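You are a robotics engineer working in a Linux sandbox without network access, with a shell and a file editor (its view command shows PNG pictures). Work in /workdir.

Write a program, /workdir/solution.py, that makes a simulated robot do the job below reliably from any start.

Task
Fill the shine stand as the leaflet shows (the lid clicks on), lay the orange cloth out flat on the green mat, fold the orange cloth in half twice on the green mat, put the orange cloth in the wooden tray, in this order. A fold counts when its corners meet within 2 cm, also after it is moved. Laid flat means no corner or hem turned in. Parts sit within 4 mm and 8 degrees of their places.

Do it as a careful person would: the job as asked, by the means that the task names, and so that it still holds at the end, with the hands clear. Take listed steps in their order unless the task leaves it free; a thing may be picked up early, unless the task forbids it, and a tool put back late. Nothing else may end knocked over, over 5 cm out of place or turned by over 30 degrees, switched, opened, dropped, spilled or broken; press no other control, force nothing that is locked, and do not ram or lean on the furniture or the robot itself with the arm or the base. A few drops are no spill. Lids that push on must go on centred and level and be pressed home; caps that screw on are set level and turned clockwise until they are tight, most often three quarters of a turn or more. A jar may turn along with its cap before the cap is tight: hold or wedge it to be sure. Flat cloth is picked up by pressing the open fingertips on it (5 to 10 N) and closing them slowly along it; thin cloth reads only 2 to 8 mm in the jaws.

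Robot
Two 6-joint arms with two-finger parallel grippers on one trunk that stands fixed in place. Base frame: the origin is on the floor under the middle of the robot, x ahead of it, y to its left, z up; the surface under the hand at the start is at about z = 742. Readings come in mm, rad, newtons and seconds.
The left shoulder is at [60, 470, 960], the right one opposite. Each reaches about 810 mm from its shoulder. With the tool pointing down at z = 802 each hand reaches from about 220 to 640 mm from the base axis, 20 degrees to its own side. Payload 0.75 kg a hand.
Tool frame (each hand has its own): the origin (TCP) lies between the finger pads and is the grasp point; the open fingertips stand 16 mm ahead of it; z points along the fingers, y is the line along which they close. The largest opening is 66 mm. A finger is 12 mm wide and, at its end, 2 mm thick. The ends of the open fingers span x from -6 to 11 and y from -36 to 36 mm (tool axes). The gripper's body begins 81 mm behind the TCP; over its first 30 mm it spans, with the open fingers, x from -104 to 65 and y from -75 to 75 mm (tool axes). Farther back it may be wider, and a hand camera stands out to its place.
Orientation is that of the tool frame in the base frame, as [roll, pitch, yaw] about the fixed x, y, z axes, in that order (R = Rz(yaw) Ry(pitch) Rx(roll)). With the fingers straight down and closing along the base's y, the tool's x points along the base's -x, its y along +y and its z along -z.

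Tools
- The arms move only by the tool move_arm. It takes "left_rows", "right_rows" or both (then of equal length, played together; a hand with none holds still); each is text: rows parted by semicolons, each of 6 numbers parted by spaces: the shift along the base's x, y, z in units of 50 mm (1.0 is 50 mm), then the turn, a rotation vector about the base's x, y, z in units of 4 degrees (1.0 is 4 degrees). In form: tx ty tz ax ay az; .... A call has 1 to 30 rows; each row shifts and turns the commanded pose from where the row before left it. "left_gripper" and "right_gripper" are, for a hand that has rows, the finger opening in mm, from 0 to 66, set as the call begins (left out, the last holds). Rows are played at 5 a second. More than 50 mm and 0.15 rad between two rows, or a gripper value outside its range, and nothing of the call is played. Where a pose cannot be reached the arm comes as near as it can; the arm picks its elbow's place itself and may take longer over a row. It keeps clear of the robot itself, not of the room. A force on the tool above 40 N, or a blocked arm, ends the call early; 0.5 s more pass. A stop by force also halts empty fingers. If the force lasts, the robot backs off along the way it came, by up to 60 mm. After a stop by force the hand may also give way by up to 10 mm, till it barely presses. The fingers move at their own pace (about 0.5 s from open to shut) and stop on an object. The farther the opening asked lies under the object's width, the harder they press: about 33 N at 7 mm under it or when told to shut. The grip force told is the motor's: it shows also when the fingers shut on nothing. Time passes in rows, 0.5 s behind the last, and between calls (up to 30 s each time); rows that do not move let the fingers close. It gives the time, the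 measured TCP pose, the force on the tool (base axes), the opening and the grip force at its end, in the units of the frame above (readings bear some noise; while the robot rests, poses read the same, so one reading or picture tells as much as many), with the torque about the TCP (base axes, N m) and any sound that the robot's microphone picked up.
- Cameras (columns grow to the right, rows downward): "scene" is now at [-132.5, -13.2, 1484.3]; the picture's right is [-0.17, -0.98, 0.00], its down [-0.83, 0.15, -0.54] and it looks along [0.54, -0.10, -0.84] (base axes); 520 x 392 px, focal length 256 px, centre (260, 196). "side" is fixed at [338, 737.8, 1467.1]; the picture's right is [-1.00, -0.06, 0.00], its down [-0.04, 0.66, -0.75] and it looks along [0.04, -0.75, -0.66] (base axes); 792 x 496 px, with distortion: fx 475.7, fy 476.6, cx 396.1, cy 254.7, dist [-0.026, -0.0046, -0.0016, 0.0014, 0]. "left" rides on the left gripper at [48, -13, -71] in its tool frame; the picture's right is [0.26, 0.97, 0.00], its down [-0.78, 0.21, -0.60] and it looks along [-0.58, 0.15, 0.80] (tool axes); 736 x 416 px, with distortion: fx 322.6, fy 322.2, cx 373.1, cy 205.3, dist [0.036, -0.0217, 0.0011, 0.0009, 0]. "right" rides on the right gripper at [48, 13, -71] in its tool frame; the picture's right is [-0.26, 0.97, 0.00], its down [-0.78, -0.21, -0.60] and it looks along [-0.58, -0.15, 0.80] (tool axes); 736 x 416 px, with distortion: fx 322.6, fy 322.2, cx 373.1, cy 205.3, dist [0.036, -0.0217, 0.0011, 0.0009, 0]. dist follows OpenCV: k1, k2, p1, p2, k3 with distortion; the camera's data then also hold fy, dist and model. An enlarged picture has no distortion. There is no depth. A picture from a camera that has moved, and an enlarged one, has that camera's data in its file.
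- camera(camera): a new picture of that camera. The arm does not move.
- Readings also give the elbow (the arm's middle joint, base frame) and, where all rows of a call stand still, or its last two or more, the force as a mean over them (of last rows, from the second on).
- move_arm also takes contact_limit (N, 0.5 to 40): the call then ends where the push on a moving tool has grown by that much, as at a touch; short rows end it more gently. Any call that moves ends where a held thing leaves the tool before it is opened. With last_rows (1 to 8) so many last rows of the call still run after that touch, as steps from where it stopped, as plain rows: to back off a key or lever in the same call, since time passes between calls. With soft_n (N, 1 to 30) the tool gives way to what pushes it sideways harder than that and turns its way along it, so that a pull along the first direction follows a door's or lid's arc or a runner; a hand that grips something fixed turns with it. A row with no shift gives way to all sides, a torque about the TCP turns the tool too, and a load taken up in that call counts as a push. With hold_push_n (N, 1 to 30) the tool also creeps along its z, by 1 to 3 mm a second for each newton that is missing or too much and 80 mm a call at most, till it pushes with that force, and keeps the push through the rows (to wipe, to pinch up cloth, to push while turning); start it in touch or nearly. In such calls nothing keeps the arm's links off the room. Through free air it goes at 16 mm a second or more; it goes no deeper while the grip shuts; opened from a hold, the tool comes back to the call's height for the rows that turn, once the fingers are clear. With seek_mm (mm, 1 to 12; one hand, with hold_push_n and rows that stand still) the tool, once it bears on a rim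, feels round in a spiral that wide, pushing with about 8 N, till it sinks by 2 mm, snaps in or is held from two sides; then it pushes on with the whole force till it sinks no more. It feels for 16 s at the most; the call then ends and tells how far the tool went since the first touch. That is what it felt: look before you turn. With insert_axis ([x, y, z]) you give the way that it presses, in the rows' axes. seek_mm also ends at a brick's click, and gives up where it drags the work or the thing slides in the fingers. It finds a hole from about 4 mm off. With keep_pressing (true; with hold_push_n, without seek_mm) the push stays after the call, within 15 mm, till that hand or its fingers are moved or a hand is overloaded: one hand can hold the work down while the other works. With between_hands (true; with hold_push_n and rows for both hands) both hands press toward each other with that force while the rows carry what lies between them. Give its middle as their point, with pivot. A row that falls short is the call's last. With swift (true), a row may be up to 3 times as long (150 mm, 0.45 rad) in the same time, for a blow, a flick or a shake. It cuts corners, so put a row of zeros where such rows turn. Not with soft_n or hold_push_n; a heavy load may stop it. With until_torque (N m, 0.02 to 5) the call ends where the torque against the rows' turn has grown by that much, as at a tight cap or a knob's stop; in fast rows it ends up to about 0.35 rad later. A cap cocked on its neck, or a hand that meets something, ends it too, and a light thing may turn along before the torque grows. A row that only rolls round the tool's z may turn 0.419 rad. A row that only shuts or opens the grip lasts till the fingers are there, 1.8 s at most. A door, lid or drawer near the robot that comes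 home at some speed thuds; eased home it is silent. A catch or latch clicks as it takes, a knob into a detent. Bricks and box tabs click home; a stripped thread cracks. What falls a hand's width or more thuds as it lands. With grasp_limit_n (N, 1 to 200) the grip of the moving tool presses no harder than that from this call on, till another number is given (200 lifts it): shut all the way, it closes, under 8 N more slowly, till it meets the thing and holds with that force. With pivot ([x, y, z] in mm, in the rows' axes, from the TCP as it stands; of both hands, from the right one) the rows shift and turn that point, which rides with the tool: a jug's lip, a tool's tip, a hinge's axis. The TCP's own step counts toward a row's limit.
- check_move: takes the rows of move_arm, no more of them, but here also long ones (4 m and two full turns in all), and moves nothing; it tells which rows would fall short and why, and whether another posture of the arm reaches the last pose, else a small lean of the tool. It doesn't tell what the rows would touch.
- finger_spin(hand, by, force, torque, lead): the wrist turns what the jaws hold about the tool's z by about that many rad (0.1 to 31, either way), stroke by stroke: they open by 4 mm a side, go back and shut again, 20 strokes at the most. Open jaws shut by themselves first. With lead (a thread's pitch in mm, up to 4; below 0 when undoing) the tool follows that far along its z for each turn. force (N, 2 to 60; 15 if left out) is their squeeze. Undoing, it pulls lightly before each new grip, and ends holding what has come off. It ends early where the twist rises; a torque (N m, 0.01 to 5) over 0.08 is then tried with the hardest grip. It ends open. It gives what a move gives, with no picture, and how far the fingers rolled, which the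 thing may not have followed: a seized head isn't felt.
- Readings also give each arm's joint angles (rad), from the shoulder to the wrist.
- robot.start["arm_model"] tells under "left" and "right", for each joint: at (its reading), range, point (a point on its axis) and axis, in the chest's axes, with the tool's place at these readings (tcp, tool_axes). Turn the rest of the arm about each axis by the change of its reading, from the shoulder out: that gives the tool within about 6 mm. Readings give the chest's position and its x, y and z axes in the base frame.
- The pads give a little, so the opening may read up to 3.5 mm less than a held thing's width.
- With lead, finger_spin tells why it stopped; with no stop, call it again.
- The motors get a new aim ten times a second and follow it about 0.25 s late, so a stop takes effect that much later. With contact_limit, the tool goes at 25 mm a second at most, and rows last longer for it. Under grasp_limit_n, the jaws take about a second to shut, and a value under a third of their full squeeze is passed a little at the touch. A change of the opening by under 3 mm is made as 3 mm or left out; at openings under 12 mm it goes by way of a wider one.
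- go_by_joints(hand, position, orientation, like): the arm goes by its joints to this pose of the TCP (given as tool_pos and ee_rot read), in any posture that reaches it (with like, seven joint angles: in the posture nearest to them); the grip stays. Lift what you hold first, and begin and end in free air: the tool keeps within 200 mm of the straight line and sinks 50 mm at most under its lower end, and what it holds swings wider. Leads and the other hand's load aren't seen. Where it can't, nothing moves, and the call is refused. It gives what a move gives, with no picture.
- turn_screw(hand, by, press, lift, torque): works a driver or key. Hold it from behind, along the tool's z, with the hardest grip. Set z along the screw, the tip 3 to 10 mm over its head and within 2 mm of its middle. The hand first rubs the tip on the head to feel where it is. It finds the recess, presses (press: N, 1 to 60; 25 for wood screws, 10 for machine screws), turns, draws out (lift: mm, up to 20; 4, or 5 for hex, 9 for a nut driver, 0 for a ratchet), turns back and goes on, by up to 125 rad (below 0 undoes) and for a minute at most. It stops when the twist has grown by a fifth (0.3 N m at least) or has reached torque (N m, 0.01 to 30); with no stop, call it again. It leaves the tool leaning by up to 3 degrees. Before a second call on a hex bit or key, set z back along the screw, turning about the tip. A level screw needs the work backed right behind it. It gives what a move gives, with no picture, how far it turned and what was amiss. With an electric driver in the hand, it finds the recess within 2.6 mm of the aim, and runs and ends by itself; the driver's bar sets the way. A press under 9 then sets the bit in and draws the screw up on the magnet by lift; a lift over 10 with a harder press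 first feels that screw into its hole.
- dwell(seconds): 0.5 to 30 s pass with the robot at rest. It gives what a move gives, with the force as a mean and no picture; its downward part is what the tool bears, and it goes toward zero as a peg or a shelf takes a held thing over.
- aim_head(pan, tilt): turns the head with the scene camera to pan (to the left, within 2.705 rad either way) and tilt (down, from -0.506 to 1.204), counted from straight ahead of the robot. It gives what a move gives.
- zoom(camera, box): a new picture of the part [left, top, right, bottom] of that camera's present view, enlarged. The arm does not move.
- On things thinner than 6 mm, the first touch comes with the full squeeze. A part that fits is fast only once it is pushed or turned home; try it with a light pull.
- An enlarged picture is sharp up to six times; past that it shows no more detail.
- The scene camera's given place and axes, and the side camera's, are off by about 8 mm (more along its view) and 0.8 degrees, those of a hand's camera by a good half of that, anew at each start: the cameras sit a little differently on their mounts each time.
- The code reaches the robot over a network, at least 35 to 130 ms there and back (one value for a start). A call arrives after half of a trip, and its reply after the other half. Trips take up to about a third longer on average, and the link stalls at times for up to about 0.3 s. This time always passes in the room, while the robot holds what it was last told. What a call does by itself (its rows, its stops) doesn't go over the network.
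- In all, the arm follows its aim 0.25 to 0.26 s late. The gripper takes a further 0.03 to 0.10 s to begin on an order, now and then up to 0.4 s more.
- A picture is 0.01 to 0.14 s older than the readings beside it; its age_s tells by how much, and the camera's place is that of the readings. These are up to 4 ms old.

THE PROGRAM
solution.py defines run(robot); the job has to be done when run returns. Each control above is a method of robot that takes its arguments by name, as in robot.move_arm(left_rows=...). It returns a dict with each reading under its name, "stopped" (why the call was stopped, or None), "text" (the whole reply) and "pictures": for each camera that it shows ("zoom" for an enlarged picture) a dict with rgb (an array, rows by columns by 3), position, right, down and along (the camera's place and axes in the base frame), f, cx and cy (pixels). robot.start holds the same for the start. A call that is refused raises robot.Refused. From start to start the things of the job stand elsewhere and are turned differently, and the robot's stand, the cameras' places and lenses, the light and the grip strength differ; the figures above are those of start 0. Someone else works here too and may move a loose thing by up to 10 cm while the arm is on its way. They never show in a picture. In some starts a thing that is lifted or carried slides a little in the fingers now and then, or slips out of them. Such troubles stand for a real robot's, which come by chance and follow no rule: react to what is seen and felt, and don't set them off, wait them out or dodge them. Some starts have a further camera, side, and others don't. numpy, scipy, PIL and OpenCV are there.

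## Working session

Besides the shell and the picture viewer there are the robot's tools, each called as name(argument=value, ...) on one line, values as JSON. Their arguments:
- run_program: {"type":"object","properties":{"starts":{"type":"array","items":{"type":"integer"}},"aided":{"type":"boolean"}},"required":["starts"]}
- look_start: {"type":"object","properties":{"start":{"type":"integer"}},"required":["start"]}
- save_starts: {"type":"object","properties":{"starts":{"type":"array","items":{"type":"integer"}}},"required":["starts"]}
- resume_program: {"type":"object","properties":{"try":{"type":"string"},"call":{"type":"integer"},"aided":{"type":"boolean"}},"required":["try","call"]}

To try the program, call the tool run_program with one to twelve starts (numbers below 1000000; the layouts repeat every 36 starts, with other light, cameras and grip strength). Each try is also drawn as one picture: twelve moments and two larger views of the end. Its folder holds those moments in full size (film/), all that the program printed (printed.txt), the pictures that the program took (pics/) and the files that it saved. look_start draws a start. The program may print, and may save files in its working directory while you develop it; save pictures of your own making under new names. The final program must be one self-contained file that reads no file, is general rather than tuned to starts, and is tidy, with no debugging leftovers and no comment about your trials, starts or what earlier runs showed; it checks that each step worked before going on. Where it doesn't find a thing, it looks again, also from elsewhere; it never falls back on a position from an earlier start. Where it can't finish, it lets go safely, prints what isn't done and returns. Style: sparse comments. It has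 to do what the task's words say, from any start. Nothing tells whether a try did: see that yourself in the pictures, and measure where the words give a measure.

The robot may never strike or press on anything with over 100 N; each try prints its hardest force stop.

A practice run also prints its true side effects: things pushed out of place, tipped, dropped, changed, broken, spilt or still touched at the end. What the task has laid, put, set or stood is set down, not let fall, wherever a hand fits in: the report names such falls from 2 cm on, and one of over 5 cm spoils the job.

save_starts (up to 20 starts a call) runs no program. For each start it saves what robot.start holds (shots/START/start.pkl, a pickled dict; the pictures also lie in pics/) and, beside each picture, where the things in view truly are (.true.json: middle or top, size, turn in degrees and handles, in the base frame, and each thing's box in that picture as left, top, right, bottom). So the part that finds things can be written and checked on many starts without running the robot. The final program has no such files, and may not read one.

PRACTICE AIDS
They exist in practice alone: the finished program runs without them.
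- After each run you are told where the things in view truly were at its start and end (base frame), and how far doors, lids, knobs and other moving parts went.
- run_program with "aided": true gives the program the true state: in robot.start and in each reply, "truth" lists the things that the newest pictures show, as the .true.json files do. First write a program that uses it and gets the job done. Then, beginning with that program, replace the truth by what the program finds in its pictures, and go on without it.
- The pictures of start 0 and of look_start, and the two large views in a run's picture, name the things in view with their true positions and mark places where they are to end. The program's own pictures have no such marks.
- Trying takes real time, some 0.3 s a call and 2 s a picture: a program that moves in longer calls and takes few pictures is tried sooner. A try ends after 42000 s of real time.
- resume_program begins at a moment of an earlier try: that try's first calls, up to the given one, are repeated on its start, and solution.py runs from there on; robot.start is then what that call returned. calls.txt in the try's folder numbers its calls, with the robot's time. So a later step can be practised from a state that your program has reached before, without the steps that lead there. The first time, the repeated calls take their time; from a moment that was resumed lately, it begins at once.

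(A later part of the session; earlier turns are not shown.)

View /workdir/tmp/v.png

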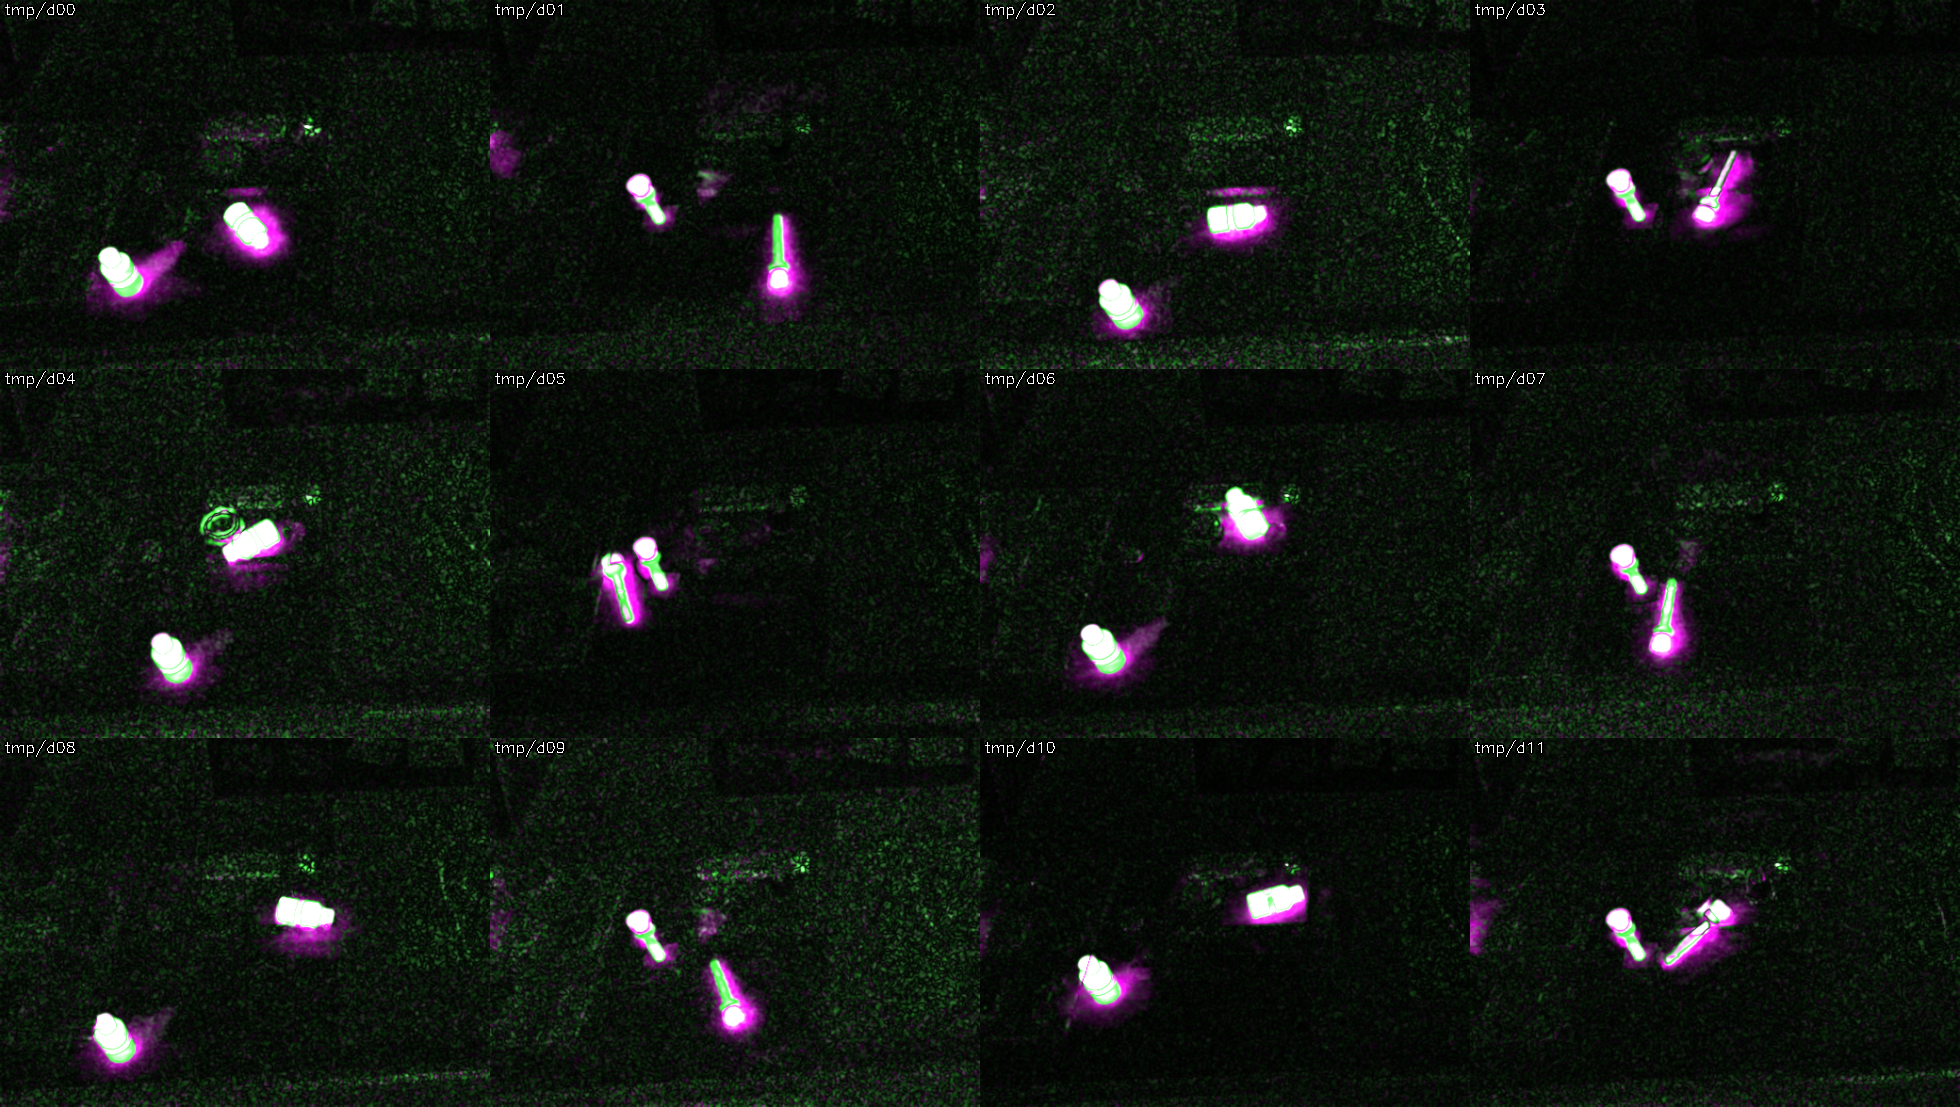

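```bash
cd /workdir && ls && wc -l src/*.py solution.py && cmp solution.py dev/solution_106.py && echo same; diff -r src dev/src_106 | head -300
```

```text
cache
dev
pics
runs
shots
solution.py
src
start0
tmp
   228 src/calib.py
    56 src/clear.py
   567 src/cloth.py
   203 src/clothvis.py
   530 src/core.py
   147 src/devlib.py
   367 src/fill.py
    36 src/main.py
    44 src/pair.py
   203 src/things.py
  2127 solution.py
  4508 total
same
Binary files src/__pycache__/fill.cpython-313.pyc and dev/src_106/__pycache__/fill.cpython-313.pyc differ
Binary files src/__pycache__/things.cpython-313.pyc and dev/src_106/__pycache__/things.cpython-313.pyc differ
diff -r src/fill.py dev/src_106/fill.py
8c8
< POCKET_FLOOR, HOLDER_TOP, HOLDER_DEPTH, LID_SEAT = 8.0, 28.0, 24.0, 21.0
---
> POCKET_FLOOR, HOLDER_TOP, LID_SEAT = 8.0, 28.0, 21.0
21,22c21
<         self.pose = self.doubted = self.stood = None
<         self.pieces = kind.pieces  # those that it is known by where it stands
---
>         self.pose = self.doubted = None
46c45
<         self.dauber = Part(DAUBER, 24, 82, BUSH, POCKET_FLOOR, BUSH_TOP, TABLE_Z + HOLDER_TOP - HOLDER_DEPTH)
---
>         self.dauber = Part(DAUBER, 24, 82, BUSH, POCKET_FLOOR, BUSH_TOP, foot=TABLE_Z + 4)
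80a80,83
>         if part is self.dauber and part.pose and support <= DAUBER.enough:
>             # It has room to lean in its holder.
>             pose, support = fit_pose([view], DAUBER.pieces, Pose(part.pose.p), [0.1, 0.1, 0, 0.04, 0.04, 0],
>                                      (12, 9, 6, 3, 1.5, 0.8))
83c86
<             part.pose = part.stood = pose
---
>             part.pose = pose
86,101d88
<     def locate_leaning(self, overview):
<         """Finds the dauber by its head where it leans in its holder or in the bush, perhaps stuck halfway."""
<         part, head = self.dauber, DAUBER.pieces[:1]
<         for foot, depth in (part.stood, HOLDER_DEPTH), (self.goal(part), part.depth):
<             views = self.close_views(foot.p + DAUBER.height * UP) + [overview]
<             starts = [(depth, np.zeros(3))] + [(depth / 2, lean) for lean in circle(np.zeros(3), 0.15, 6)[0]]
<             pose, support = max((fit_pose(views, head, foot @ Pose(depth * UP, rot(lean)) @ Pose(-sunk * UP),
<                                           [0, 0, 5, 0.1, 0.1, 0], (14, 9, 6, 3, 1.5), sunk * UP)
<                                  for sunk, lean in starts), key=lambda fit: fit[1])
<             log('  leaning', depth, round(support, 2), foot.twist_to(pose) * S6, ptruth(self.rig, self.mat, part.kind, pose))  # DEV
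<             keep('leaning', views, foot, pose)  # DEV
<             if support > 0.6:
<                 part.pose, part.pieces = pose, head
<                 return True
<         return False
< 
107c94
<             if found[0] or (first is self.dauber and first.stood and self.locate_leaning(view)):
---
>             if found[0]:
196c183
<         way = [arm.eased(arm.aim.shifted(rise * UP), 6), arm.easy_tool(top, arm.aim.yaw), arm.home]
---
>         way = [arm.aim.shifted(rise * UP), arm.easy_tool(top, arm.aim.yaw), arm.home]
214c201
<         pose, support = fit_pose([view], part.pieces, expected, [1, 1, 1, 0, 0, turn])
---
>         pose, support = fit_pose([view], part.kind.pieces, expected, [1, 1, 1, 0, 0, turn])
223c210
<             pose, support = fit_pose([view, overview], part.pieces, expected, [5, 5, 5, 0.15, 0.15, 3 * turn],
---
>             pose, support = fit_pose([view, overview], part.kind.pieces, expected, [5, 5, 5, 0.15, 0.15, 3 * turn],
349c336
<             self.carry(part, grip, part.pose, HOLDER_DEPTH if part is self.dauber else 3)
---
>             self.carry(part, grip, part.pose, TABLE_Z + HOLDER_TOP - part.foot if part is self.dauber else 3)
353c340
<         rig.move({arm: [arm.eased(arm.aim.shifted(part.rise * UP), 6)]}, step=12, rest=3, free=False)
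---
>         rig.move({arm: [arm.aim.shifted(part.rise * UP)]}, step=12, rest=3, free=False)
diff -r src/things.py dev/src_106/things.py
121,125d120
< def best_cells(scores, count):
<     cells = np.argwhere((scores == ndimage.maximum_filter(scores, 11)) & (scores > max(0.15, 0.5 * scores.max())))
<     return sorted(map(tuple, cells), key=lambda cell: -scores[cell])[:count]
< 
< 
143a139,140
>         top = scores.max(0)
>         cells = np.argwhere((top == ndimage.maximum_filter(top, 11)) & (top > max(0.15, 0.5 * top.max())))
145c142
<                 for i, j in best_cells(scores.max(0), 4)
---
>                 for i, j in sorted(cells, key=lambda cell: -top[tuple(cell)])[:4]
147,156d143
<         return max(fits, key=lambda fit: fit[1], default=(None, 0.0))
< 
<     def search_lying(self, view, centre, half):
<         """The same for a tall round thing that lies on its side, starting from its top."""
<         top = self.patches[0]
<         grid = level_grid(centre, half, TABLE_Z + self.radius - top.z)
<         fits = [fit_pose([view], self.pieces, Pose(grid[cell] + top.z * UP, rot_z(yaw) @ rot_y(np.pi / 2))
<                          @ Pose(-top.z * UP), [0, 4, 4, 0.15, 0, 0], (12, 6, 3, 1.5), top.z * UP)
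<                 for cell in best_cells(top.scores(view, shades(view), grid, [0.0])[0], 6)
<                 for yaw in np.radians(np.arange(0, 360, 15))]
```

```bash
cd /workdir && cat src/fill.py
```

```text
from devlib import *
from calib import *
from things import *
from clear import *

# ---------------------------------------------------------------- filling the stand

POCKET_FLOOR, HOLDER_TOP, HOLDER_DEPTH, LID_SEAT = 8.0, 28.0, 24.0, 21.0
PAD = np.array([2.5, 0.0, 10.0])
ROBOT_BASE = Solid(Pose([-120, 0, 0]), (300, 700), 0, 870)
DOUBT = []  # DEV


class Part:
    """A loose part: where the fingertips take it, and its seat and the rim round that on the stand."""

    def __init__(self, kind, width, tip_z, spot, seat_z, rim_z, foot=TABLE_Z):
        self.kind, self.width, self.tip_z, self.foot = kind, width, tip_z, foot
        self.seat, self.depth = at_height(spot, seat_z), rim_z - seat_z
        self.rise = kind.height - tip_z + 14
        self.pose = self.doubted = self.stood = None
        self.pieces = kind.pieces  # those that it is known by where it stands
        self.turns = np.radians(np.arange(-180, 180, 180 if kind.period else 15))
        half = kind.half + kind.radius
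        self.points = (block(np.r_[-half, 0], np.r_[half, kind.height], 10) if kind.period
                       else lathe((kind.radius, 0), (kind.radius, kind.height))[::3])

    @property
    def solid(self):
        return Solid(self.pose, self.kind.half, self.kind.radius, self.pose.p[2] + self.kind.height)

    def grip(self, yaw, tilt, shift):
        """The tool's pose in the part's frame."""
        axes = rot_z(yaw) @ rot_y(-tilt) @ TOOL_DOWN
        height = self.tip_z + 6 * np.cos(tilt) + 6 * abs(np.sin(tilt))
        return Pose(height * UP + shift * towards(yaw) - axes @ PAD, axes)


class Filling:
    def __init__(self, rig, mat):
        self.rig, self.mat, self.arm = rig, mat, rig.left
        self.tin = Part(TIN, 52, 13, TIN_POCKET, POCKET_FLOOR, STAND_TOP)
        self.lid = Part(LID, 54, 2, TIN_POCKET, POCKET_FLOOR + LID_SEAT, POCKET_FLOOR + TIN.height)
        self.brush = Part(BRUSH, 34, 15, SLOT, POCKET_FLOOR, STAND_TOP)
        self.bottle = Part(BOTTLE, 31, 28, BOTTLE_POCKET, POCKET_FLOOR, STAND_TOP)
        self.dauber = Part(DAUBER, 24, 82, BUSH, POCKET_FLOOR, BUSH_TOP, TABLE_Z + HOLDER_TOP - HOLDER_DEPTH)
        self.parts = [self.tin, self.lid, self.brush, self.bottle, self.dauber]
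        self.middle = mat.apply([-40, 340, 0])
        self.stand, self.fixed = None, [ROBOT_BASE]

    def solids(self, but=None):
        return self.fixed + [part.solid for part in self.parts if part is not but and part.pose]

    def close_views(self, point):
        views = [look_from_hand(self.rig, self.arm, point, turn) for turn in (-0.9, 0.4)]
        self.rig.park(self.arm)
        return views

    def head_view(self, point, radius):
        view = self.rig.head_view(point, radius)
        hide_arm(view, self.arm)
        return view

    def outlooks(self):
        """Views of the stand's surroundings, each with the half sides of what to search in it."""
        yield self.head_view(self.middle + 20 * UP, 330), (260, 280)
        yield self.head_view(self.middle + 20 * UP, 450), (330, 400)
        for shift in ((-90, -70, 0), (-90, 80, 0), (70, 80, 0), (70, -70, 0)):
            view = look_from_hand(self.rig, self.arm, self.middle + shift, distance=260)
            self.rig.park(self.arm)
            yield view, (330, 400)

    def locate(self, part, view, half):
        """Finds a loose part on the table or on top of the stand."""
        pose, support = part.kind.search(view, self.middle, half, part.foot)
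        if pose:
            top = view.project(pose.p + part.kind.height * UP)
            raised = view.on_level(top, TABLE_Z + STAND_TOP + part.kind.height)
            if box_distance(self.stand.local(raised), STAND.half, 0) < 0:
                pose, support = part.kind.search(view, raised, (90, 90), TABLE_Z + STAND_TOP)
        log('   ', part.kind.name, round(support, 2), end='')  # DEV
        if support > part.kind.enough:
            part.pose = part.stood = pose
        return support > part.kind.enough

    def locate_leaning(self, overview):
        """Finds the dauber by its head where it leans in its holder or in the bush, perhaps stuck halfway."""
        part, head = self.dauber, DAUBER.pieces[:1]
        for foot, depth in (part.stood, HOLDER_DEPTH), (self.goal(part), part.depth):
            views = self.close_views(foot.p + DAUBER.height * UP) + [overview]
            starts = [(depth, np.zeros(3))] + [(depth / 2, lean) for lean in circle(np.zeros(3), 0.15, 6)[0]]
            pose, support = max((fit_pose(views, head, foot @ Pose(depth * UP, rot(lean)) @ Pose(-sunk * UP),
                                          [0, 0, 5, 0.1, 0.1, 0], (14, 9, 6, 3, 1.5), sunk * UP)
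                                 for sunk, lean in starts), key=lambda fit: fit[1])
            log('  leaning', depth, round(support, 2), foot.twist_to(pose) * S6, ptruth(self.rig, self.mat, part.kind, pose))  # DEV
            keep('leaning', views, foot, pose)  # DEV
            if support > 0.6:
                part.pose, part.pieces = pose, head
                return True
        return False

    def survey(self, first):
        """Looks for the parts from first on."""
        for view, half in self.outlooks():
            found = [self.locate(part, view, half) for part in self.parts[self.parts.index(first):]]
            log()  # DEV
            if found[0] or (first is self.dauber and first.stood and self.locate_leaning(view)):
                return view
            keep('lost', view)  # DEV
        raise Trouble("the %s was not found" % first.kind.name)

    def find_stand(self):
        for view, half in self.outlooks():
            self.stand, support = STAND.search(view, self.middle, half)
            if support > STAND.enough:
                break
        else:
            raise Trouble("the shine stand was not found")
        plate = find_plate(view, self.middle, (300, 400))
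        self.survey(self.dauber)
        pose, support = STAND.refine(self.close_views(self.stand.p + STAND_TOP * UP), self.stand)
        log('stand', round(support, 2), self.mat.local(self.stand.p), self.mat.local(pose.p), round((pose.yaw - self.mat.yaw) * 57, 2))  # DEV
        if support > STAND.enough:
            self.stand = pose
        self.fixed += [Solid(self.stand, STAND.half, 0, TABLE_Z + STAND_TOP),
                       post(self.stand.apply(at_height(BUSH, 0)), 12, TABLE_Z + BUSH_TOP),
                       Solid(Pose(self.dauber.pose.p, self.mat.R), (20, 20), 0, TABLE_Z + HOLDER_TOP + 2)]
        if plate:
            self.fixed += [Solid(*plate, 1, TABLE_Z + 9), Solid(plate[0], plate[1] - 15, 0, TABLE_Z + 28)]

    def goal(self, part):
        if part is self.lid:
            return Pose(self.tin.pose.p + LID_SEAT * UP)
        return self.stand @ Pose(part.seat, rot_z(np.pi / 2))

    def plan(self, part):
        """A grip and the part's pose in its seat; a slot that is too far otherwise is entered leaning."""
        goal = self.goal(part)
        for lean in (0, 0.2, 0.28) if part is self.brush else (0,):
            planned = self.roomiest(part, Pose(goal.p + 14 * lean * UP, rot_y(-lean) @ goal.R))
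            if planned:
                log('lean', lean)  # DEV
                return planned
        raise Trouble("the %s is out of reach" % part.kind.name)

    def merit(self, tool, points, solids):
        """How much room the hand has at that pose, less the strain on the arm."""
        arm = self.arm
        if not (arm.can_take(tool) and arm.can_take(tool.shifted(45 * UP))):
            return -np.inf
        q = arm.joints_for(tool)
        return min(clearance(tool, solids, points), 12) - 0.5 * q[5] ** 2 - 2 * q[3] ** 2 - 25 * max(0, q[1] - 0.85)

    def roomiest(self, part, goal):
        """The grip and the turn of the goal that leave the hand most room; None if there are none."""
        solids, turns = self.solids(part), part.turns
        wide, narrow = hand_points(min(66, part.width + 14)), hand_points(min(66, part.width + 8))
        best = (-np.inf,)
        for shift in (0, 12, -12) if part.kind.period else (0,):
            for tilt in np.radians([0, 8, -8, 16, -16, 22, -22, 28, -28, 34, -34, 40, -40, 48, 56]):
                grips = [part.grip(turn, tilt, shift) for turn in turns]
                taking = np.array([self.merit(part.pose @ grip, wide, solids) for grip in grips])
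                setting = np.array([self.merit(goal @ grip, narrow, solids[:1] + solids[2:]) for grip in grips])
                score = (min(taking.max(), setting.max()) + 0.2 * (taking.max() + setting.max())
                         - 8 * abs(tilt) - 0.05 * abs(shift))
                if score > best[0]:
                    best = score, grips[taking.argmax()], turns[setting.argmax()] - turns[taking.argmax()]
                    chosen = np.round([score, taking.max(), setting.max(), shift, tilt * 57.3])  # DEV
        if best[0] == -np.inf:
            return None
        log('plan', part.kind.name, chosen)  # DEV
        return best[1], goal.turned(best[2])

    def turned_clear(self, part, goal, grip):
        """The goal, turned where a changed grip would leave the hand too little room at it."""
        beside = [solid for solid in self.solids(part) if not solid.covers(goal.p)]
        hand = hand_points(min(66, part.width + 8))
        turns = sorted(part.turns, key=abs)
        merits = [min(self.merit(goal.turned(turn) @ grip, hand, beside), 3) - 3 * abs(turn) for turn in turns]
        if np.argmax(merits): log('  TURNED', turns[np.argmax(merits)], merits[0], max(merits))  # DEV
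        return goal.turned(turns[np.argmax(merits)])

    def travel(self, goal, points, solids, **options):
        """Goes to goal at the lowest height at which points, in the tool's frame, pass over everything."""
        arm = self.arm
        for lift in range(0, 160, 8):
            height = max(arm.aim.p[2], goal.p[2]) + lift
            ends = [arm.eased(Pose(at_height(pose.p, height), pose.R), 10) for pose in (arm.aim, goal)]
            if min(clearance(pose, solids, points) for pose in arm.line(*ends, 24)) > 9:
                break
        return self.rig.move({arm: ends + [goal]}, step=30, rest=3, **options)

    def withdraw(self, rise):
        arm = self.arm
        top = at_height(arm.aim.p, max(arm.aim.p[2] + rise + 10, TABLE_Z + 160))
        way = [arm.eased(arm.aim.shifted(rise * UP), 6), arm.easy_tool(top, arm.aim.yaw), arm.home]
        if not self.rig.move({arm: way}, free=False):
            self.rig.move({arm: [arm.easy_tool(top, arm.aim.yaw), arm.home]})

    @property
    def holding(self):
        return self.arm.opening > 5

    def take(self, part):
        """Grips the part; returns the grip and the part's pose in its seat, or None."""
        rig, arm = self.rig, self.arm
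        overview = self.survey(part)
        grip, goal = self.plan(part)
        expected, opening = part.pose, min(66, part.width + 14)
        if not self.travel((expected @ grip).shifted(part.rise * UP), hand_points(66), self.solids(), grip=66):
            return None
        view = hand_view(rig, arm)
        turn = 0.03 if part.kind.period else 0
        pose, support = fit_pose([view], part.pieces, expected, [1, 1, 1, 0, 0, turn])
        log('  near', round(support, 2), pose.p - expected.p, ptruth(rig, self.mat, part.kind, pose))  # DEV
        keep(part.kind.name + ' near', view, pose)  # DEV
        if support < 0.45 or norm(expected.twist_to(pose) * [1, 1, 1, 0, 0, 60]) > 5:
            # It has been moved, or it lies askew: that shows if it is found in the same place again.
            again = part.doubted is not None and norm(part.doubted - expected.p) < 3
            part.doubted = expected.p
            if not again:
                return None
            pose, support = fit_pose([view, overview], part.pieces, expected, [5, 5, 5, 0.15, 0.15, 3 * turn],
                                     (12, 8, 5, 3, 1.5))
            log('  askew', round(support, 2), expected.twist_to(pose) * S6, ptruth(rig, self.mat, part.kind, pose))  # DEV
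        if support > 0.45:
            part.pose = pose
        tool = part.pose @ grip
        rig.move({arm: [tool.shifted((part.rise - 8) * UP)]}, grip=opening)
        rig.settle({arm: tool.shifted((part.rise - 9) * UP)}, 1.5, 2)
        if rig.move({arm: [tool]}, step=8, rest=1) and arm.pose.p[2] < tool.p[2] + 4:
            rig.move({arm: [tool]}, grip=0, grasp_limit_n=25, free=False)
            st(rig, '  shut', arm)  # DEV
            if abs(arm.opening - part.width) < 5:
                grip = part.pose.inverse() @ arm.pose
                return grip.shifted(-grip.R[:, 1] * (grip.p @ grip.R[:, 1])), goal
            rig.move({arm: [tool]}, grip=opening, free=False)
        return None

    def in_hand(self, part, grip):
        """Where the tool is on the held part, as the hand and the head see it."""
        arm = self.arm
        if arm.opening < part.width - 5:
            # It has slid down and hangs by its narrow top.
            grip = grip.shifted((part.kind.height - 8 - grip.apply(PAD)[2]) * UP)
        middle = arm.pose.apply(grip.local(part.kind.height / 2 * UP))
        views = [hand_view(self.rig, arm), self.head_view(middle, 140)]
        local = [view.placed(arm.pose.inverse() @ view.pose) for view in views]
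        # The dauber's wooden shaft hangs before wood and brass.
        pieces = [(grip.local(points), ANY_EDGE if part is self.dauber and tint is YELLOW else tint)
                  for points, tint in part.kind.pieces]
        spread = [3, 0.5, 2, 0 if part is self.brush else 0.005, 0.06, 0.005]
        slip, support = max((fit_pose(local, pieces, Pose(np.zeros(3)), spread, reaches, PAD)
                             for reaches in ((3, 1.5, 0.8), (6, 3, 1.5, 0.8), (14, 9, 6, 3, 1.5, 0.8))),
                            key=lambda fit: fit[1])
        log('  in hand', round(support, 2), slip.apply(PAD) - PAD, np.degrees(rotvec(slip.R)), ptruth(self.rig, self.mat, part.kind, arm.pose @ slip @ grip.inverse()))  # DEV
        keep(part.kind.name + ' held', views, arm.pose, grip, slip)  # DEV
        return grip @ slip.inverse() if support > 0.3 else grip

    def insert(self, tool, depth):
        """Lowers the held part by depth past a rim, stirring where it catches."""
        rig, arm = self.rig, self.arm
        tool = tool.shifted(-0.8 * towards(arm.outward(tool.p)))
        rig.move({arm: [tool.shifted((depth + 4) * UP)]}, step=5, rest=1)
        rig.settle({arm: tool.shifted((depth + 3) * UP)}, 1.0, 2)
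        height, radii = depth, [3.5, 2.5, 2.5, 1.5]
        ways = np.r_[circle(np.zeros(3), 1, 12)[0], np.zeros((1, 3))]
        for _ in range(10):
            level = height - 4.5 if height > max(depth - 7, 4.5) else min(height - 7, -1.5)
            rig.move({arm: [tool.shifted(level * UP)]}, step=2.5, rest=1, free=False)
            before, height = height, arm.pose.p[2] - tool.p[2]
            caught = height > min(before - 1, depth - 2.5)
            st(rig, '  down %.1f' % height, arm)  # DEV
            if height < (3.5 if caught else 2.5) or (caught and not radii) or not self.holding:
                break
            if caught:
                radius = radii.pop()
                rig.play({arm: [arm.straining(tool.shifted(height * UP + radius * way), 2.5 * way - 4.5 * UP)
                                for way in ways]}, free=False)
                height = arm.pose.p[2] - tool.p[2]
                st(rig, '  stir', arm)  # DEV
                arm.aim_anew()
        return height < 3.5 and self.holding

    def carry(self, part, grip, goal, depth):
        """Brings the held part into a seat of that depth; returns the last grip and whether it sank home."""
        rig, arm = self.rig, self.arm
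        rig.move({arm: [arm.aim.shifted((36 if part is self.dauber else 12) * UP)]}, step=8, free=False)
        for _ in range(5):
            points = np.r_[hand_points(part.width), grip.local(part.points)]
            if self.holding:
                goal = self.turned_clear(part, goal, grip)
                self.travel((goal @ grip).shifted((depth + 12) * UP), points, self.solids(part))
            if not self.holding:
                break
            planned, grip = grip, self.in_hand(part, grip)
            if norm(planned.twist_to(grip)[3:]) < 0.1 and self.insert(goal @ grip, depth):
                return grip, True
            peek(rig, goal.p + 25 * UP, 90)  # DEV
        return grip, False

    def press_lid(self, snaps):
        """Presses on the lid with the shut fingertips until it clicks."""
        rig, arm = self.rig, self.arm
        top = self.lid.pose.p + LID.height * UP
        tool = arm.easy_tool(top, arm.outward(top))
        tool = tool.shifted(-tool.R @ FINGERTIP)
        rig.move({arm: [tool.shifted(12 * UP)]}, grip=0, rest=3)
        rig.move({arm: [tool.shifted(1.5 * UP)]}, step=3, free=False)
        for force in (8, 16, 23, 29, 34, 38):
            if not rig.move({arm: [arm.aim]}, rows=3, rest=1, push=-force * UP) or rig.snaps > snaps:
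                break
        st(rig, '  pressed %d' % force, arm)  # DEV
        rig.move({arm: [tool.shifted(3 * UP), tool.shifted(25 * UP)]}, rows=3, free=False)
        rig.move({arm: [arm.aim]}, grip=66, rest=2, free=False)

    def sits(self, part, goal, views):
        """Whether the pictures show the part in its seat."""
        if part is self.dauber:
            pose, support = fit_pose(views, DAUBER.pieces[:1], goal, [0, 0, 1.5, 0.05, 0.05, 0], (9, 5, 3, 1.5))
        else:
            turns = [0, 0.02, 0.02] if part is self.brush else [0.02, 0.02, 0]
            pose, support = fit_pose(views, part.kind.pieces, goal, [1.5, 1.5, 1.5] + turns)
        middle = part.kind.height / 2 * UP
        log('  placed', round(support, 2), pose.apply(middle) - goal.apply(middle), goal.twist_to(pose)[3:] * 57, ptruth(self.rig, self.mat, part.kind, goal))  # DEV
        keep(part.kind.name + ' placed', views, pose)  # DEV
        part.pose = Pose(at_height(pose.apply(middle), goal.p[2]), goal.R)
        return (support > 0.3 and norm(pose.apply(middle) - goal.apply(middle)) < 5
                and norm(goal.twist_to(pose)[3:]) < 0.07)

    def checked(self, part, view):
        """Whether the part is in its seat; in doubt it is looked at from two more sides."""
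        goal = self.goal(part)
        overview = self.head_view(goal.p + 30 * UP, 140)
        if self.sits(part, goal, [view, overview]):
            if DOUBT: log('  DOUBT', self.sits(part, goal, self.close_views(goal.p + part.kind.height * UP) + [overview]))  # DEV
            return True
        return self.sits(part, goal, self.close_views(goal.p + part.kind.height * UP) + [overview])

    def put(self, part):
        rig, arm = self.rig, self.arm
        taken = self.take(part)
        if not taken:
            self.withdraw(part.rise)
            return False
        (grip, goal), snaps = taken, rig.snaps
        grip, home = self.carry(part, grip, goal, part.depth)
        if self.holding and not home:
            self.carry(part, grip, part.pose, HOLDER_DEPTH if part is self.dauber else 3)
        if self.holding:
            rig.move({arm: [arm.pose]}, rows=2, push=-2 * UP)
            rig.move({arm: [arm.aim]}, grip=min(66, part.width + 10), free=False)
        rig.move({arm: [arm.eased(arm.aim.shifted(part.rise * UP), 6)]}, step=12, rest=3, free=False)
        if home and part is self.lid:
            part.pose = goal
            self.press_lid(snaps)
            home = rig.snaps > snaps
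        view = hand_view(rig, arm)
        self.withdraw(20)
        return home and self.checked(part, view)

    def fill(self):
        self.find_stand()
        for part in self.parts:
            if not any(self.put(part) for _ in range(5)):
                raise Trouble("the %s could not be set in its place" % part.kind.name)
        log('ALL FILLED'); snap(self.rig, 'stand', self.stand.p + 30 * UP, 200); checkpoint(self.rig, self.mat, 'filled')  # DEV
```

```bash
cd /workdir && cat src/things.py && cat tmp/lyd.py tmp/lying.py dev/stub_topple.py
```

```text
from core import *
from calib import *

# ---------------------------------------------------------------- rigid things

# Weights on the logarithms of red, green and blue that tell a piece from what is round it.
DARK, LIGHT, BLUE, YELLOW, RED = np.array([[-0.2, -0.3, -0.3], [0, 0.2, 0.7], [-0.6, 0, 0.6], [0.4, 0.3, -0.7],
                                           [0.8, -1.1, 0.3]])
ANY_EDGE = np.zeros(3)


def lathe(*rings, at=(0, 0)):
    """Points on circles, each given as (radius, height)."""
    return np.concatenate([circle(at_height(at, z), radius, 48)[0] for radius, z in rings])


def slab(half_x, half_y, low, high, rounding=0.0, at=(0, 0)):
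    ball = lathe(*[(np.cos(a), np.sin(a)) for a in np.linspace(-1.5, 1.5, 9)])[::3] if rounding else np.zeros((1, 3))
    corners = [(at[0] + x * (half_x - rounding), at[1] + y * (half_y - rounding), z)
               for x in (-1, 1) for y in (-1, 1) for z in (low + rounding, high - rounding)]
    return np.concatenate([corner + rounding * ball for corner in corners])


def log_colours(rgb):
    return np.log(blur(rgb, 0.7) + 8)


def silhouette(view, pose, pieces):
    """Points, pixels, outward normals and tints along the outlines of convex pieces, the top one first."""
    found, hulls = [], []
    for points, tint in pieces:
        pixels = view.project(pose.apply(points)).astype(np.float32)
        ring = cv2.convexHull(pixels, clockwise=True, returnPoints=False)[:, 0]
        ring = np.r_[ring, ring[0]]
        run = np.r_[0, np.cumsum(norm(np.diff(points[ring], axis=0)))]
        stops = np.linspace(0, run[-1], int(np.clip(run[-1] / 3, 16, 90)), endpoint=False) + 0.1
        spots, ahead = (np.stack([np.interp(stops + shift, run, column) for column in points[ring].T], -1)
                        for shift in (0, 0.2))
        at, normals = view.across(pose.apply(spots), (ahead - spots) @ pose.R.T)
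        keep = view.inside(at, 3) & (sample(view.hidden, at[None])[0] == 0)
        for hull in hulls:
            keep &= [cv2.pointPolygonTest(hull, (float(x), float(y)), True) < -1 for x, y in at]
        hulls.append(pixels[ring])
        found.append((spots[keep], at[keep], normals[keep], np.tile(tint, (keep.sum(), 1))))
    return join(found)


def match_edges(view, colours, pose, pieces, reach):
    """Finds the pieces' outlines within reach mm; also tells how many points were sought."""
    points, pixels, normals, tints = silhouette(view, pose, pieces)
    if len(points) == 0:
        return (points, pixels, normals), 0
    span = np.ceil(max(reach * view.scale(pose.apply(points)).mean(), 2))
    offsets = np.arange(-span, span + 0.1, 0.5)
    changes = -np.gradient(profiles(colours, pixels, normals, offsets, (-1, 0, 1)), axis=1)
    unsigned = 0.55 * np.minimum(norm(changes), 0.1 + 0.1 * norm(changes))
    slopes = np.where(tints.any(1)[:, None], (changes * tints[:, None]).sum(2), unsigned)
    shift, height = peaks(slopes * (1 - 0.5 * (offsets / span) ** 2), offsets)
    keep = height > 0.018
    return (points[keep], (pixels + shift[:, None] * normals)[keep], normals[keep]), len(points)


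def fit_pose(views, pieces, pose, spread, reaches=(6, 3, 1.5, 0.8), pivot=(0, 0, 0)):
    """The pose that fits the pictures best, and the share of the outline that is seen there.

    spread tells how far the pose may shift along, and turn about, its own axes at pivot."""
    colours = [log_colours(view.rgb) for view in views]
    free = np.diag(np.array(spread, float))[np.flatnonzero(spread)]
    x, support = np.zeros(len(free)), 0.0

    def place(x):
        return pose @ Pose(pivot).moved(x @ free) @ Pose(pivot).inverse()

    def errors(x):
        moved = place(x)
        return np.concatenate([misfit(view, moved.apply(points), pixels, normals)
                               for view, (points, pixels, normals) in zip(views, matches)])

    for reach in reaches:
        matches, sought = zip(*[match_edges(*pair, place(x), pieces, reach) for pair in zip(views, colours)])
        if len(errors(x)) < 14:
            return pose, 0.0
        slack = max(0.5, reach * views[0].scale(pose.apply(pivot)) / 4)
        x = solve(lambda x: np.r_[errors(x), x * 0.5], x, np.full(len(x), 0.1), loss="cauchy", f_scale=slack).x
        support = (np.abs(errors(x)) < 2 * slack).sum() / max(sum(sought), 30)
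    return place(x), support


def level_grid(centre, half, z):
    return np.stack(np.mgrid[-half[0]:half[0]:2.0, -half[1]:half[1]:2.0, 0:1], -1)[:, :, 0] + at_height(centre, z)


def shades(view):
    """Red over green, green over blue and brightness, each against the table's wood."""
    logs = log_colours(view.rgb)
    image = np.dstack([logs[..., :2] - logs[..., 1:], logs[..., 1]])
    wood = (np.abs(image[..., :2] - [0.16, 0.4]) < [0.14, 0.2]).all(2) & (view.hidden == 0)
    return image - np.float32(np.median(image[wood], 0) if wood.mean() > 0.05 else [0.15, 0.35, 4.9])


class Patch:
    """A level cut through a thing, and its shade with the leeway of that."""

    def __init__(self, z, half, radius, shade, leeway):
        self.z, self.half, self.radius, self.shade, self.leeway = z, half, radius, shade, leeway

    def scores(self, view, image, grid, yaws):
        pixels = view.project(grid + self.z * UP)
        like = np.exp(-0.5 * norm((image - self.shade) / self.leeway) ** 2) * (view.hidden == 0)
        plan = sample(like, pixels) * view.inside(pixels)
        size = int(norm(self.half) + self.radius + 10) // 2
        window = 2.0 * np.stack(np.mgrid[-size:size + 1, -size:size + 1], -1)
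        scores = []
        for yaw in yaws:
            distance = box_distance(window @ rot_z(yaw)[:2, :2], self.half, self.radius)
            inside, border = distance < 0, (distance > 3) & (distance < 10)
            scores.append(cv2.filter2D(plan, -1, inside / inside.sum() - 0.7 * border / border.sum()))
        return np.maximum(scores, 0)


def best_cells(scores, count):
    cells = np.argwhere((scores == ndimage.maximum_filter(scores, 11)) & (scores > max(0.15, 0.5 * scores.max())))
    return sorted(map(tuple, cells), key=lambda cell: -scores[cell])[:count]


class Kind:
    """What a thing looks like; its own frame lies in the middle of its foot."""

    def __init__(self, name, half, radius, height, pieces, patches, period=0, enough=0.55):
        self.name, self.half, self.radius, self.height = name, np.array(half, float), radius, height
        self.pieces, self.patches, self.period, self.enough = pieces, patches, np.radians(period), enough

    def refine(self, views, pose):
        reaches = (24, 12, 6, 3, 1.5, 0.8)[0 if self.half.min() > 100 else 2:]
        return fit_pose(views, self.pieces, pose, [6, 6, 0, 0, 0, 0.08 if self.period else 0], reaches)

    def search(self, view, centre, half, foot=TABLE_Z):
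        """The likeliest pose of the thing, standing within half of centre, and its support."""
        grid = level_grid(centre, half, foot)
        yaws = np.radians(np.arange(0, 180, 6)) if self.period else [0.0]
        image = shades(view)
        scores = np.prod([patch.scores(view, image, grid, yaws) for patch in self.patches], 0)
        scores **= 1 / len(self.patches)
        fits = [self.refine([view], Pose(grid[i, j], rot_z(yaws[scores[:, i, j].argmax()] + turn)))
                for i, j in best_cells(scores.max(0), 4)
                for turn in np.arange(0, max(self.period - 0.1, 0.1), np.pi / 2)]
        return max(fits, key=lambda fit: fit[1], default=(None, 0.0))

    def search_lying(self, view, centre, half):
        """The same for a tall round thing that lies on its side, starting from its top."""
        top = self.patches[0]
        grid = level_grid(centre, half, TABLE_Z + self.radius - top.z)
        fits = [fit_pose([view], self.pieces, Pose(grid[cell] + top.z * UP, rot_z(yaw) @ rot_y(np.pi / 2))
                         @ Pose(-top.z * UP), [0, 4, 4, 0.15, 0, 0], (12, 6, 3, 1.5), top.z * UP)
                for cell in best_cells(top.scores(view, shades(view), grid, [0.0])[0], 6)
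                for yaw in np.radians(np.arange(0, 360, 15))]
        return max(fits, key=lambda fit: fit[1], default=(None, 0.0))


TIN = Kind("wax tin", (0, 0), 26, 29,
           [(lathe((23.05, 29)), DARK)],
           [Patch(29, (0, 0), 22, (0.07, -0.18, -0.8), (0.08, 0.07, 0.35))], enough=0.62)
LID = Kind("tin lid", (0, 0), 27, 10,
           [(lathe((18.5, 10)), BLUE), (lathe((21.3, 10)), YELLOW), (lathe((27, 9), (27, 5)), BLUE)],
           [Patch(9, (0, 0), 26, (-0.56, -0.92, -0.6), (0.2, 0.2, 0.35))])
BRUSH = Kind("brush", (52, 14), 3, 30,
             [(slab(54.7, 16.75, 12.5, 30.2, 4), RED)],
             [Patch(24, (51, 13), 3, (0.56, -0.18, -0.65), (0.2, 0.14, 0.5))], period=180)
BOTTLE = Kind("bottle", (0, 0), 16, 70,
              [(lathe((9.6, 69.7), (9.6, 56.3)), DARK), (lathe((9.6, 56.3), (16, 48.3), (16, 31)), LIGHT),
               (lathe((16, 31), (16, 22.5)), DARK), (lathe((16, 22.5), (16, 0)), BLUE)],
              [Patch(64, (0, 0), 10, (-0.14, -0.32, -1.1), (0.1, 0.12, 0.6)),
               Patch(28, (0, 0), 13, (-0.13, -0.27, 0.3), (0.08, 0.1, 0.35))])
DAUBER = Kind("dauber", (0, 0), 13, 106,
              [(lathe((12.8, 104.3), (11, 88.3)), DARK), (lathe((11.4, 88.3), (11.4, 80)), YELLOW),
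               (lathe((5.5, 80), (5.5, 2), (4, 0)), YELLOW)],
              [Patch(98, (0, 0), 13, (-0.02, -0.22, -0.9), (0.08, 0.09, 0.55)),
               Patch(12, (18, 18), 1, (-0.33, -0.42, -0.5), (0.12, 0.12, 0.5))], enough=0.48)

STAND_TOP, BUSH_TOP = 18.0, 38.0
TIN_POCKET, BOTTLE_POCKET, SLOT, BUSH = (-24.4, 50.1), (-24.4, -45.0), (35.6, 25.0), (35.5, -66.3)
STAND = Kind("shine stand", (65, 90), 0, STAND_TOP,
             [(lathe((5.6, BUSH_TOP), at=BUSH), DARK), (lathe((12, BUSH_TOP), (12, STAND_TOP), at=BUSH), YELLOW),
              (lathe((26.9, STAND_TOP), at=TIN_POCKET), DARK), (lathe((16.8, STAND_TOP), at=BOTTLE_POCKET), DARK),
              (slab(15.1, 52.1, STAND_TOP, STAND_TOP, at=SLOT), DARK)]
             + [(lathe((3.6, STAND_TOP), (2.5, STAND_TOP + 1), at=(56.3 * x, 81.2 * y)), BLUE)
                for x in (-1, 1) for y in (-1, 1)] + [(slab(65, 90, 0, STAND_TOP), YELLOW)],
             [Patch(14, (65, 90), 0, (0.12, 0.16, 0), (0.06, 0.08, 0.5))], period=360)
TRAY = Kind("wooden tray", (128, 114), 0, 26,
            [(slab(127, 113, 0, 25.5, 2), 0.5 * DARK + RED)],
            [Patch(16, (128, 114), 0, (0.2, 0, -0.6), (0.1, 0.12, 0.45))], period=180)


def find_plate(view, centre, half):
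    """The blue plate of the next job, as a pose and half sides; None if it is not in view."""
    grid = level_grid(centre, half, TABLE_Z + 6)
    pixels = view.project(grid)
    blue = (norm((sample(shades(view), pixels)[..., :2] - [-0.45, -0.66])) < 0.17) & view.inside(pixels)
    blue = cv2.morphologyEx(blue.astype(np.uint8), cv2.MORPH_OPEN, disc(2))
    if blue.sum() < 1500:
        return None
    middle, size, angle = cv2.minAreaRect(grid[largest_blob(blue) > 0][:, :2].astype(np.float32))
    return Pose(at_height(middle, TABLE_Z), rot_z(np.radians(angle))), np.array(size) / 2
import sys,glob,pickle,json; sys.path.insert(0,'src')
from fill import *
def load(s,run='111'):
    view,views,f,i,c,t=pickle.load(open(glob.glob('runs/%s_start%d/k*toppled.pkl'%(run,s))[0],'rb'))
    same=[p for p in sorted(glob.glob('runs/%s_start%d/pics/*zoom.json'%(run,s))) if (lambda j: abs(j['f']-view.focal[0])<.01 and abs(j['cx']-.5-view.centre[0])<.01)(json.load(open(p)))]
    before=copy.copy(view); before.rgb=cv2.imread(same[-2].replace('.json','.png'))[...,::-1]
    return before,view,views,f,i,c,t
if __name__=='__main__':
    for s in range(12):
        before,view,*_=load(s)
        d=log_colours(view.rgb)-log_colours(before.rgb); d-=np.median(d,(0,1)); d=blur(d,1.0); e=norm(d); ch=norm(d-d.mean(2,keepdims=True))
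        cv2.imwrite('tmp/d%02d.png'%s,np.uint8(np.clip(np.dstack([e*600,ch*2500,e*600]),0,255)))
import sys,glob,pickle,time; sys.path.insert(0,'src')
from fill import *
from multiprocessing import Pool
def one(s):
    view,views,f,i,c,t=pickle.load(open(glob.glob('runs/111_start%d/k*toppled.pkl'%s)[0],'rb')); part=f.parts[i]; kind=part.kind
    mid=kind.height/2*UP
    def err(p): return '%s a%.0f'%(I(p.apply(mid)-c),np.degrees(np.arccos(np.clip(p.R[2,2],-1,1)))-t['tilt'])
    t0=time.time(); pose,sup=kind.search_lying(view,f.middle,(260,280)); t1=time.time()
    out='%2d %-6s %.2f %-20s %.1fs'%(s,kind.name,sup,err(pose),t1-t0)
    ray=(view.pose.p-pose.apply(mid)); ray/=ray[2]
    fits=[fit_pose(views+[view],kind.pieces,pose.shifted(h*ray),[5,5,5,.15,.15,0],(14,9,6,3,1.5),mid) for h in (0,9,18)]
    out+=' | '+'  '.join('%.2f %s'%(s_,err(p)) for p,s_ in fits)
    # false alarm: other kind
    other=f.parts[7-i].kind; p2,s2=other.search_lying(view,f.middle,(260,280))
    s3=max(fit_pose(views+[view],other.pieces,p2.shifted(h*ray),[5,5,5,.15,.15,0],(14,9,6,3,1.5),other.height/2*UP)[1] for h in (0,9,18))
    up=[kind.search(view,f.middle,(260,280),z)[1] for z in (part.foot,TABLE_Z+18)]
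    return out+' | other %.2f %.2f upright %.2f %.2f'%(s2,s3,*up)
if __name__=='__main__':
    for r in Pool(6).map(one,range(12)): print(r)
import sys; sys.path.insert(0,'/workdir/src')
from fill import *
# Practice only: lets go of the bottle or the dauber on the way, to rehearse what follows such a slip.
def topple(f,part,seed):
    rig,arm=f.rig,f.arm; rs=np.random.RandomState(seed)
    for _ in range(4):
        taken=f.take(part)
        if taken: break
        f.withdraw(part.rise)
    grip,goal=taken; rig.move({arm:[arm.aim.shifted((36 if part is f.dauber else 12)*UP)]},step=8,free=False)
    points=np.r_[hand_points(part.width),grip.local(part.points)]; share=rs.uniform(.15,1)
    for _ in range(200):
        p=part.pose.p+(goal.p-part.pose.p)*share; floor=TABLE_Z+(18 if f.fixed[1].covers(p) else 0)
        P=Pose(at_height(p,floor+16),rot((0.5 if part is f.bottle else .15)*towards(rs.uniform(0,6.3)))@(arm.aim@grip.inverse()).R)
        if arm.can_take(P@grip) and arm.can_take((P@grip).shifted(40*UP)) and clearance(P@grip,f.solids(part),points)>5: break
        share=np.clip(share+rs.uniform(-.06,.06),0,1)
    f.travel(P@grip,points,f.solids(part)); rig.move({arm:[arm.aim]},grip=66,rest=4,free=False)
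    rig.move({arm:[arm.eased(arm.aim.shifted(part.rise*UP),6)]},step=12,rest=3,free=False); f.withdraw(20)
def run(robot):
    rig,mat=begin(robot); f=Filling(rig,mat); f.find_stand(); n=start_no(); part=f.parts[3+n%2]
    for p in f.parts[:3+n%2]: any(f.put(p) for _ in range(5))
    topple(f,part,n)
    view=f.head_view(f.middle+20*UP,330); t=rig.robot.truth[NAMES[part.kind.name]]; c=mat.apply(np.array(t['centre'])-TM[0])
    log('toppled',part.kind.name,t); cv2.imwrite('v_dropped.png',view.rgb[...,::-1])
    views=f.close_views(c); r=rig.robot; rig.robot=None; keep('toppled',view,views,f,f.parts.index(part),c,t); rig.robot=r
    save_state(rig,'toppled',mat=mat,true_mat=TM[0]); away(rig)
```

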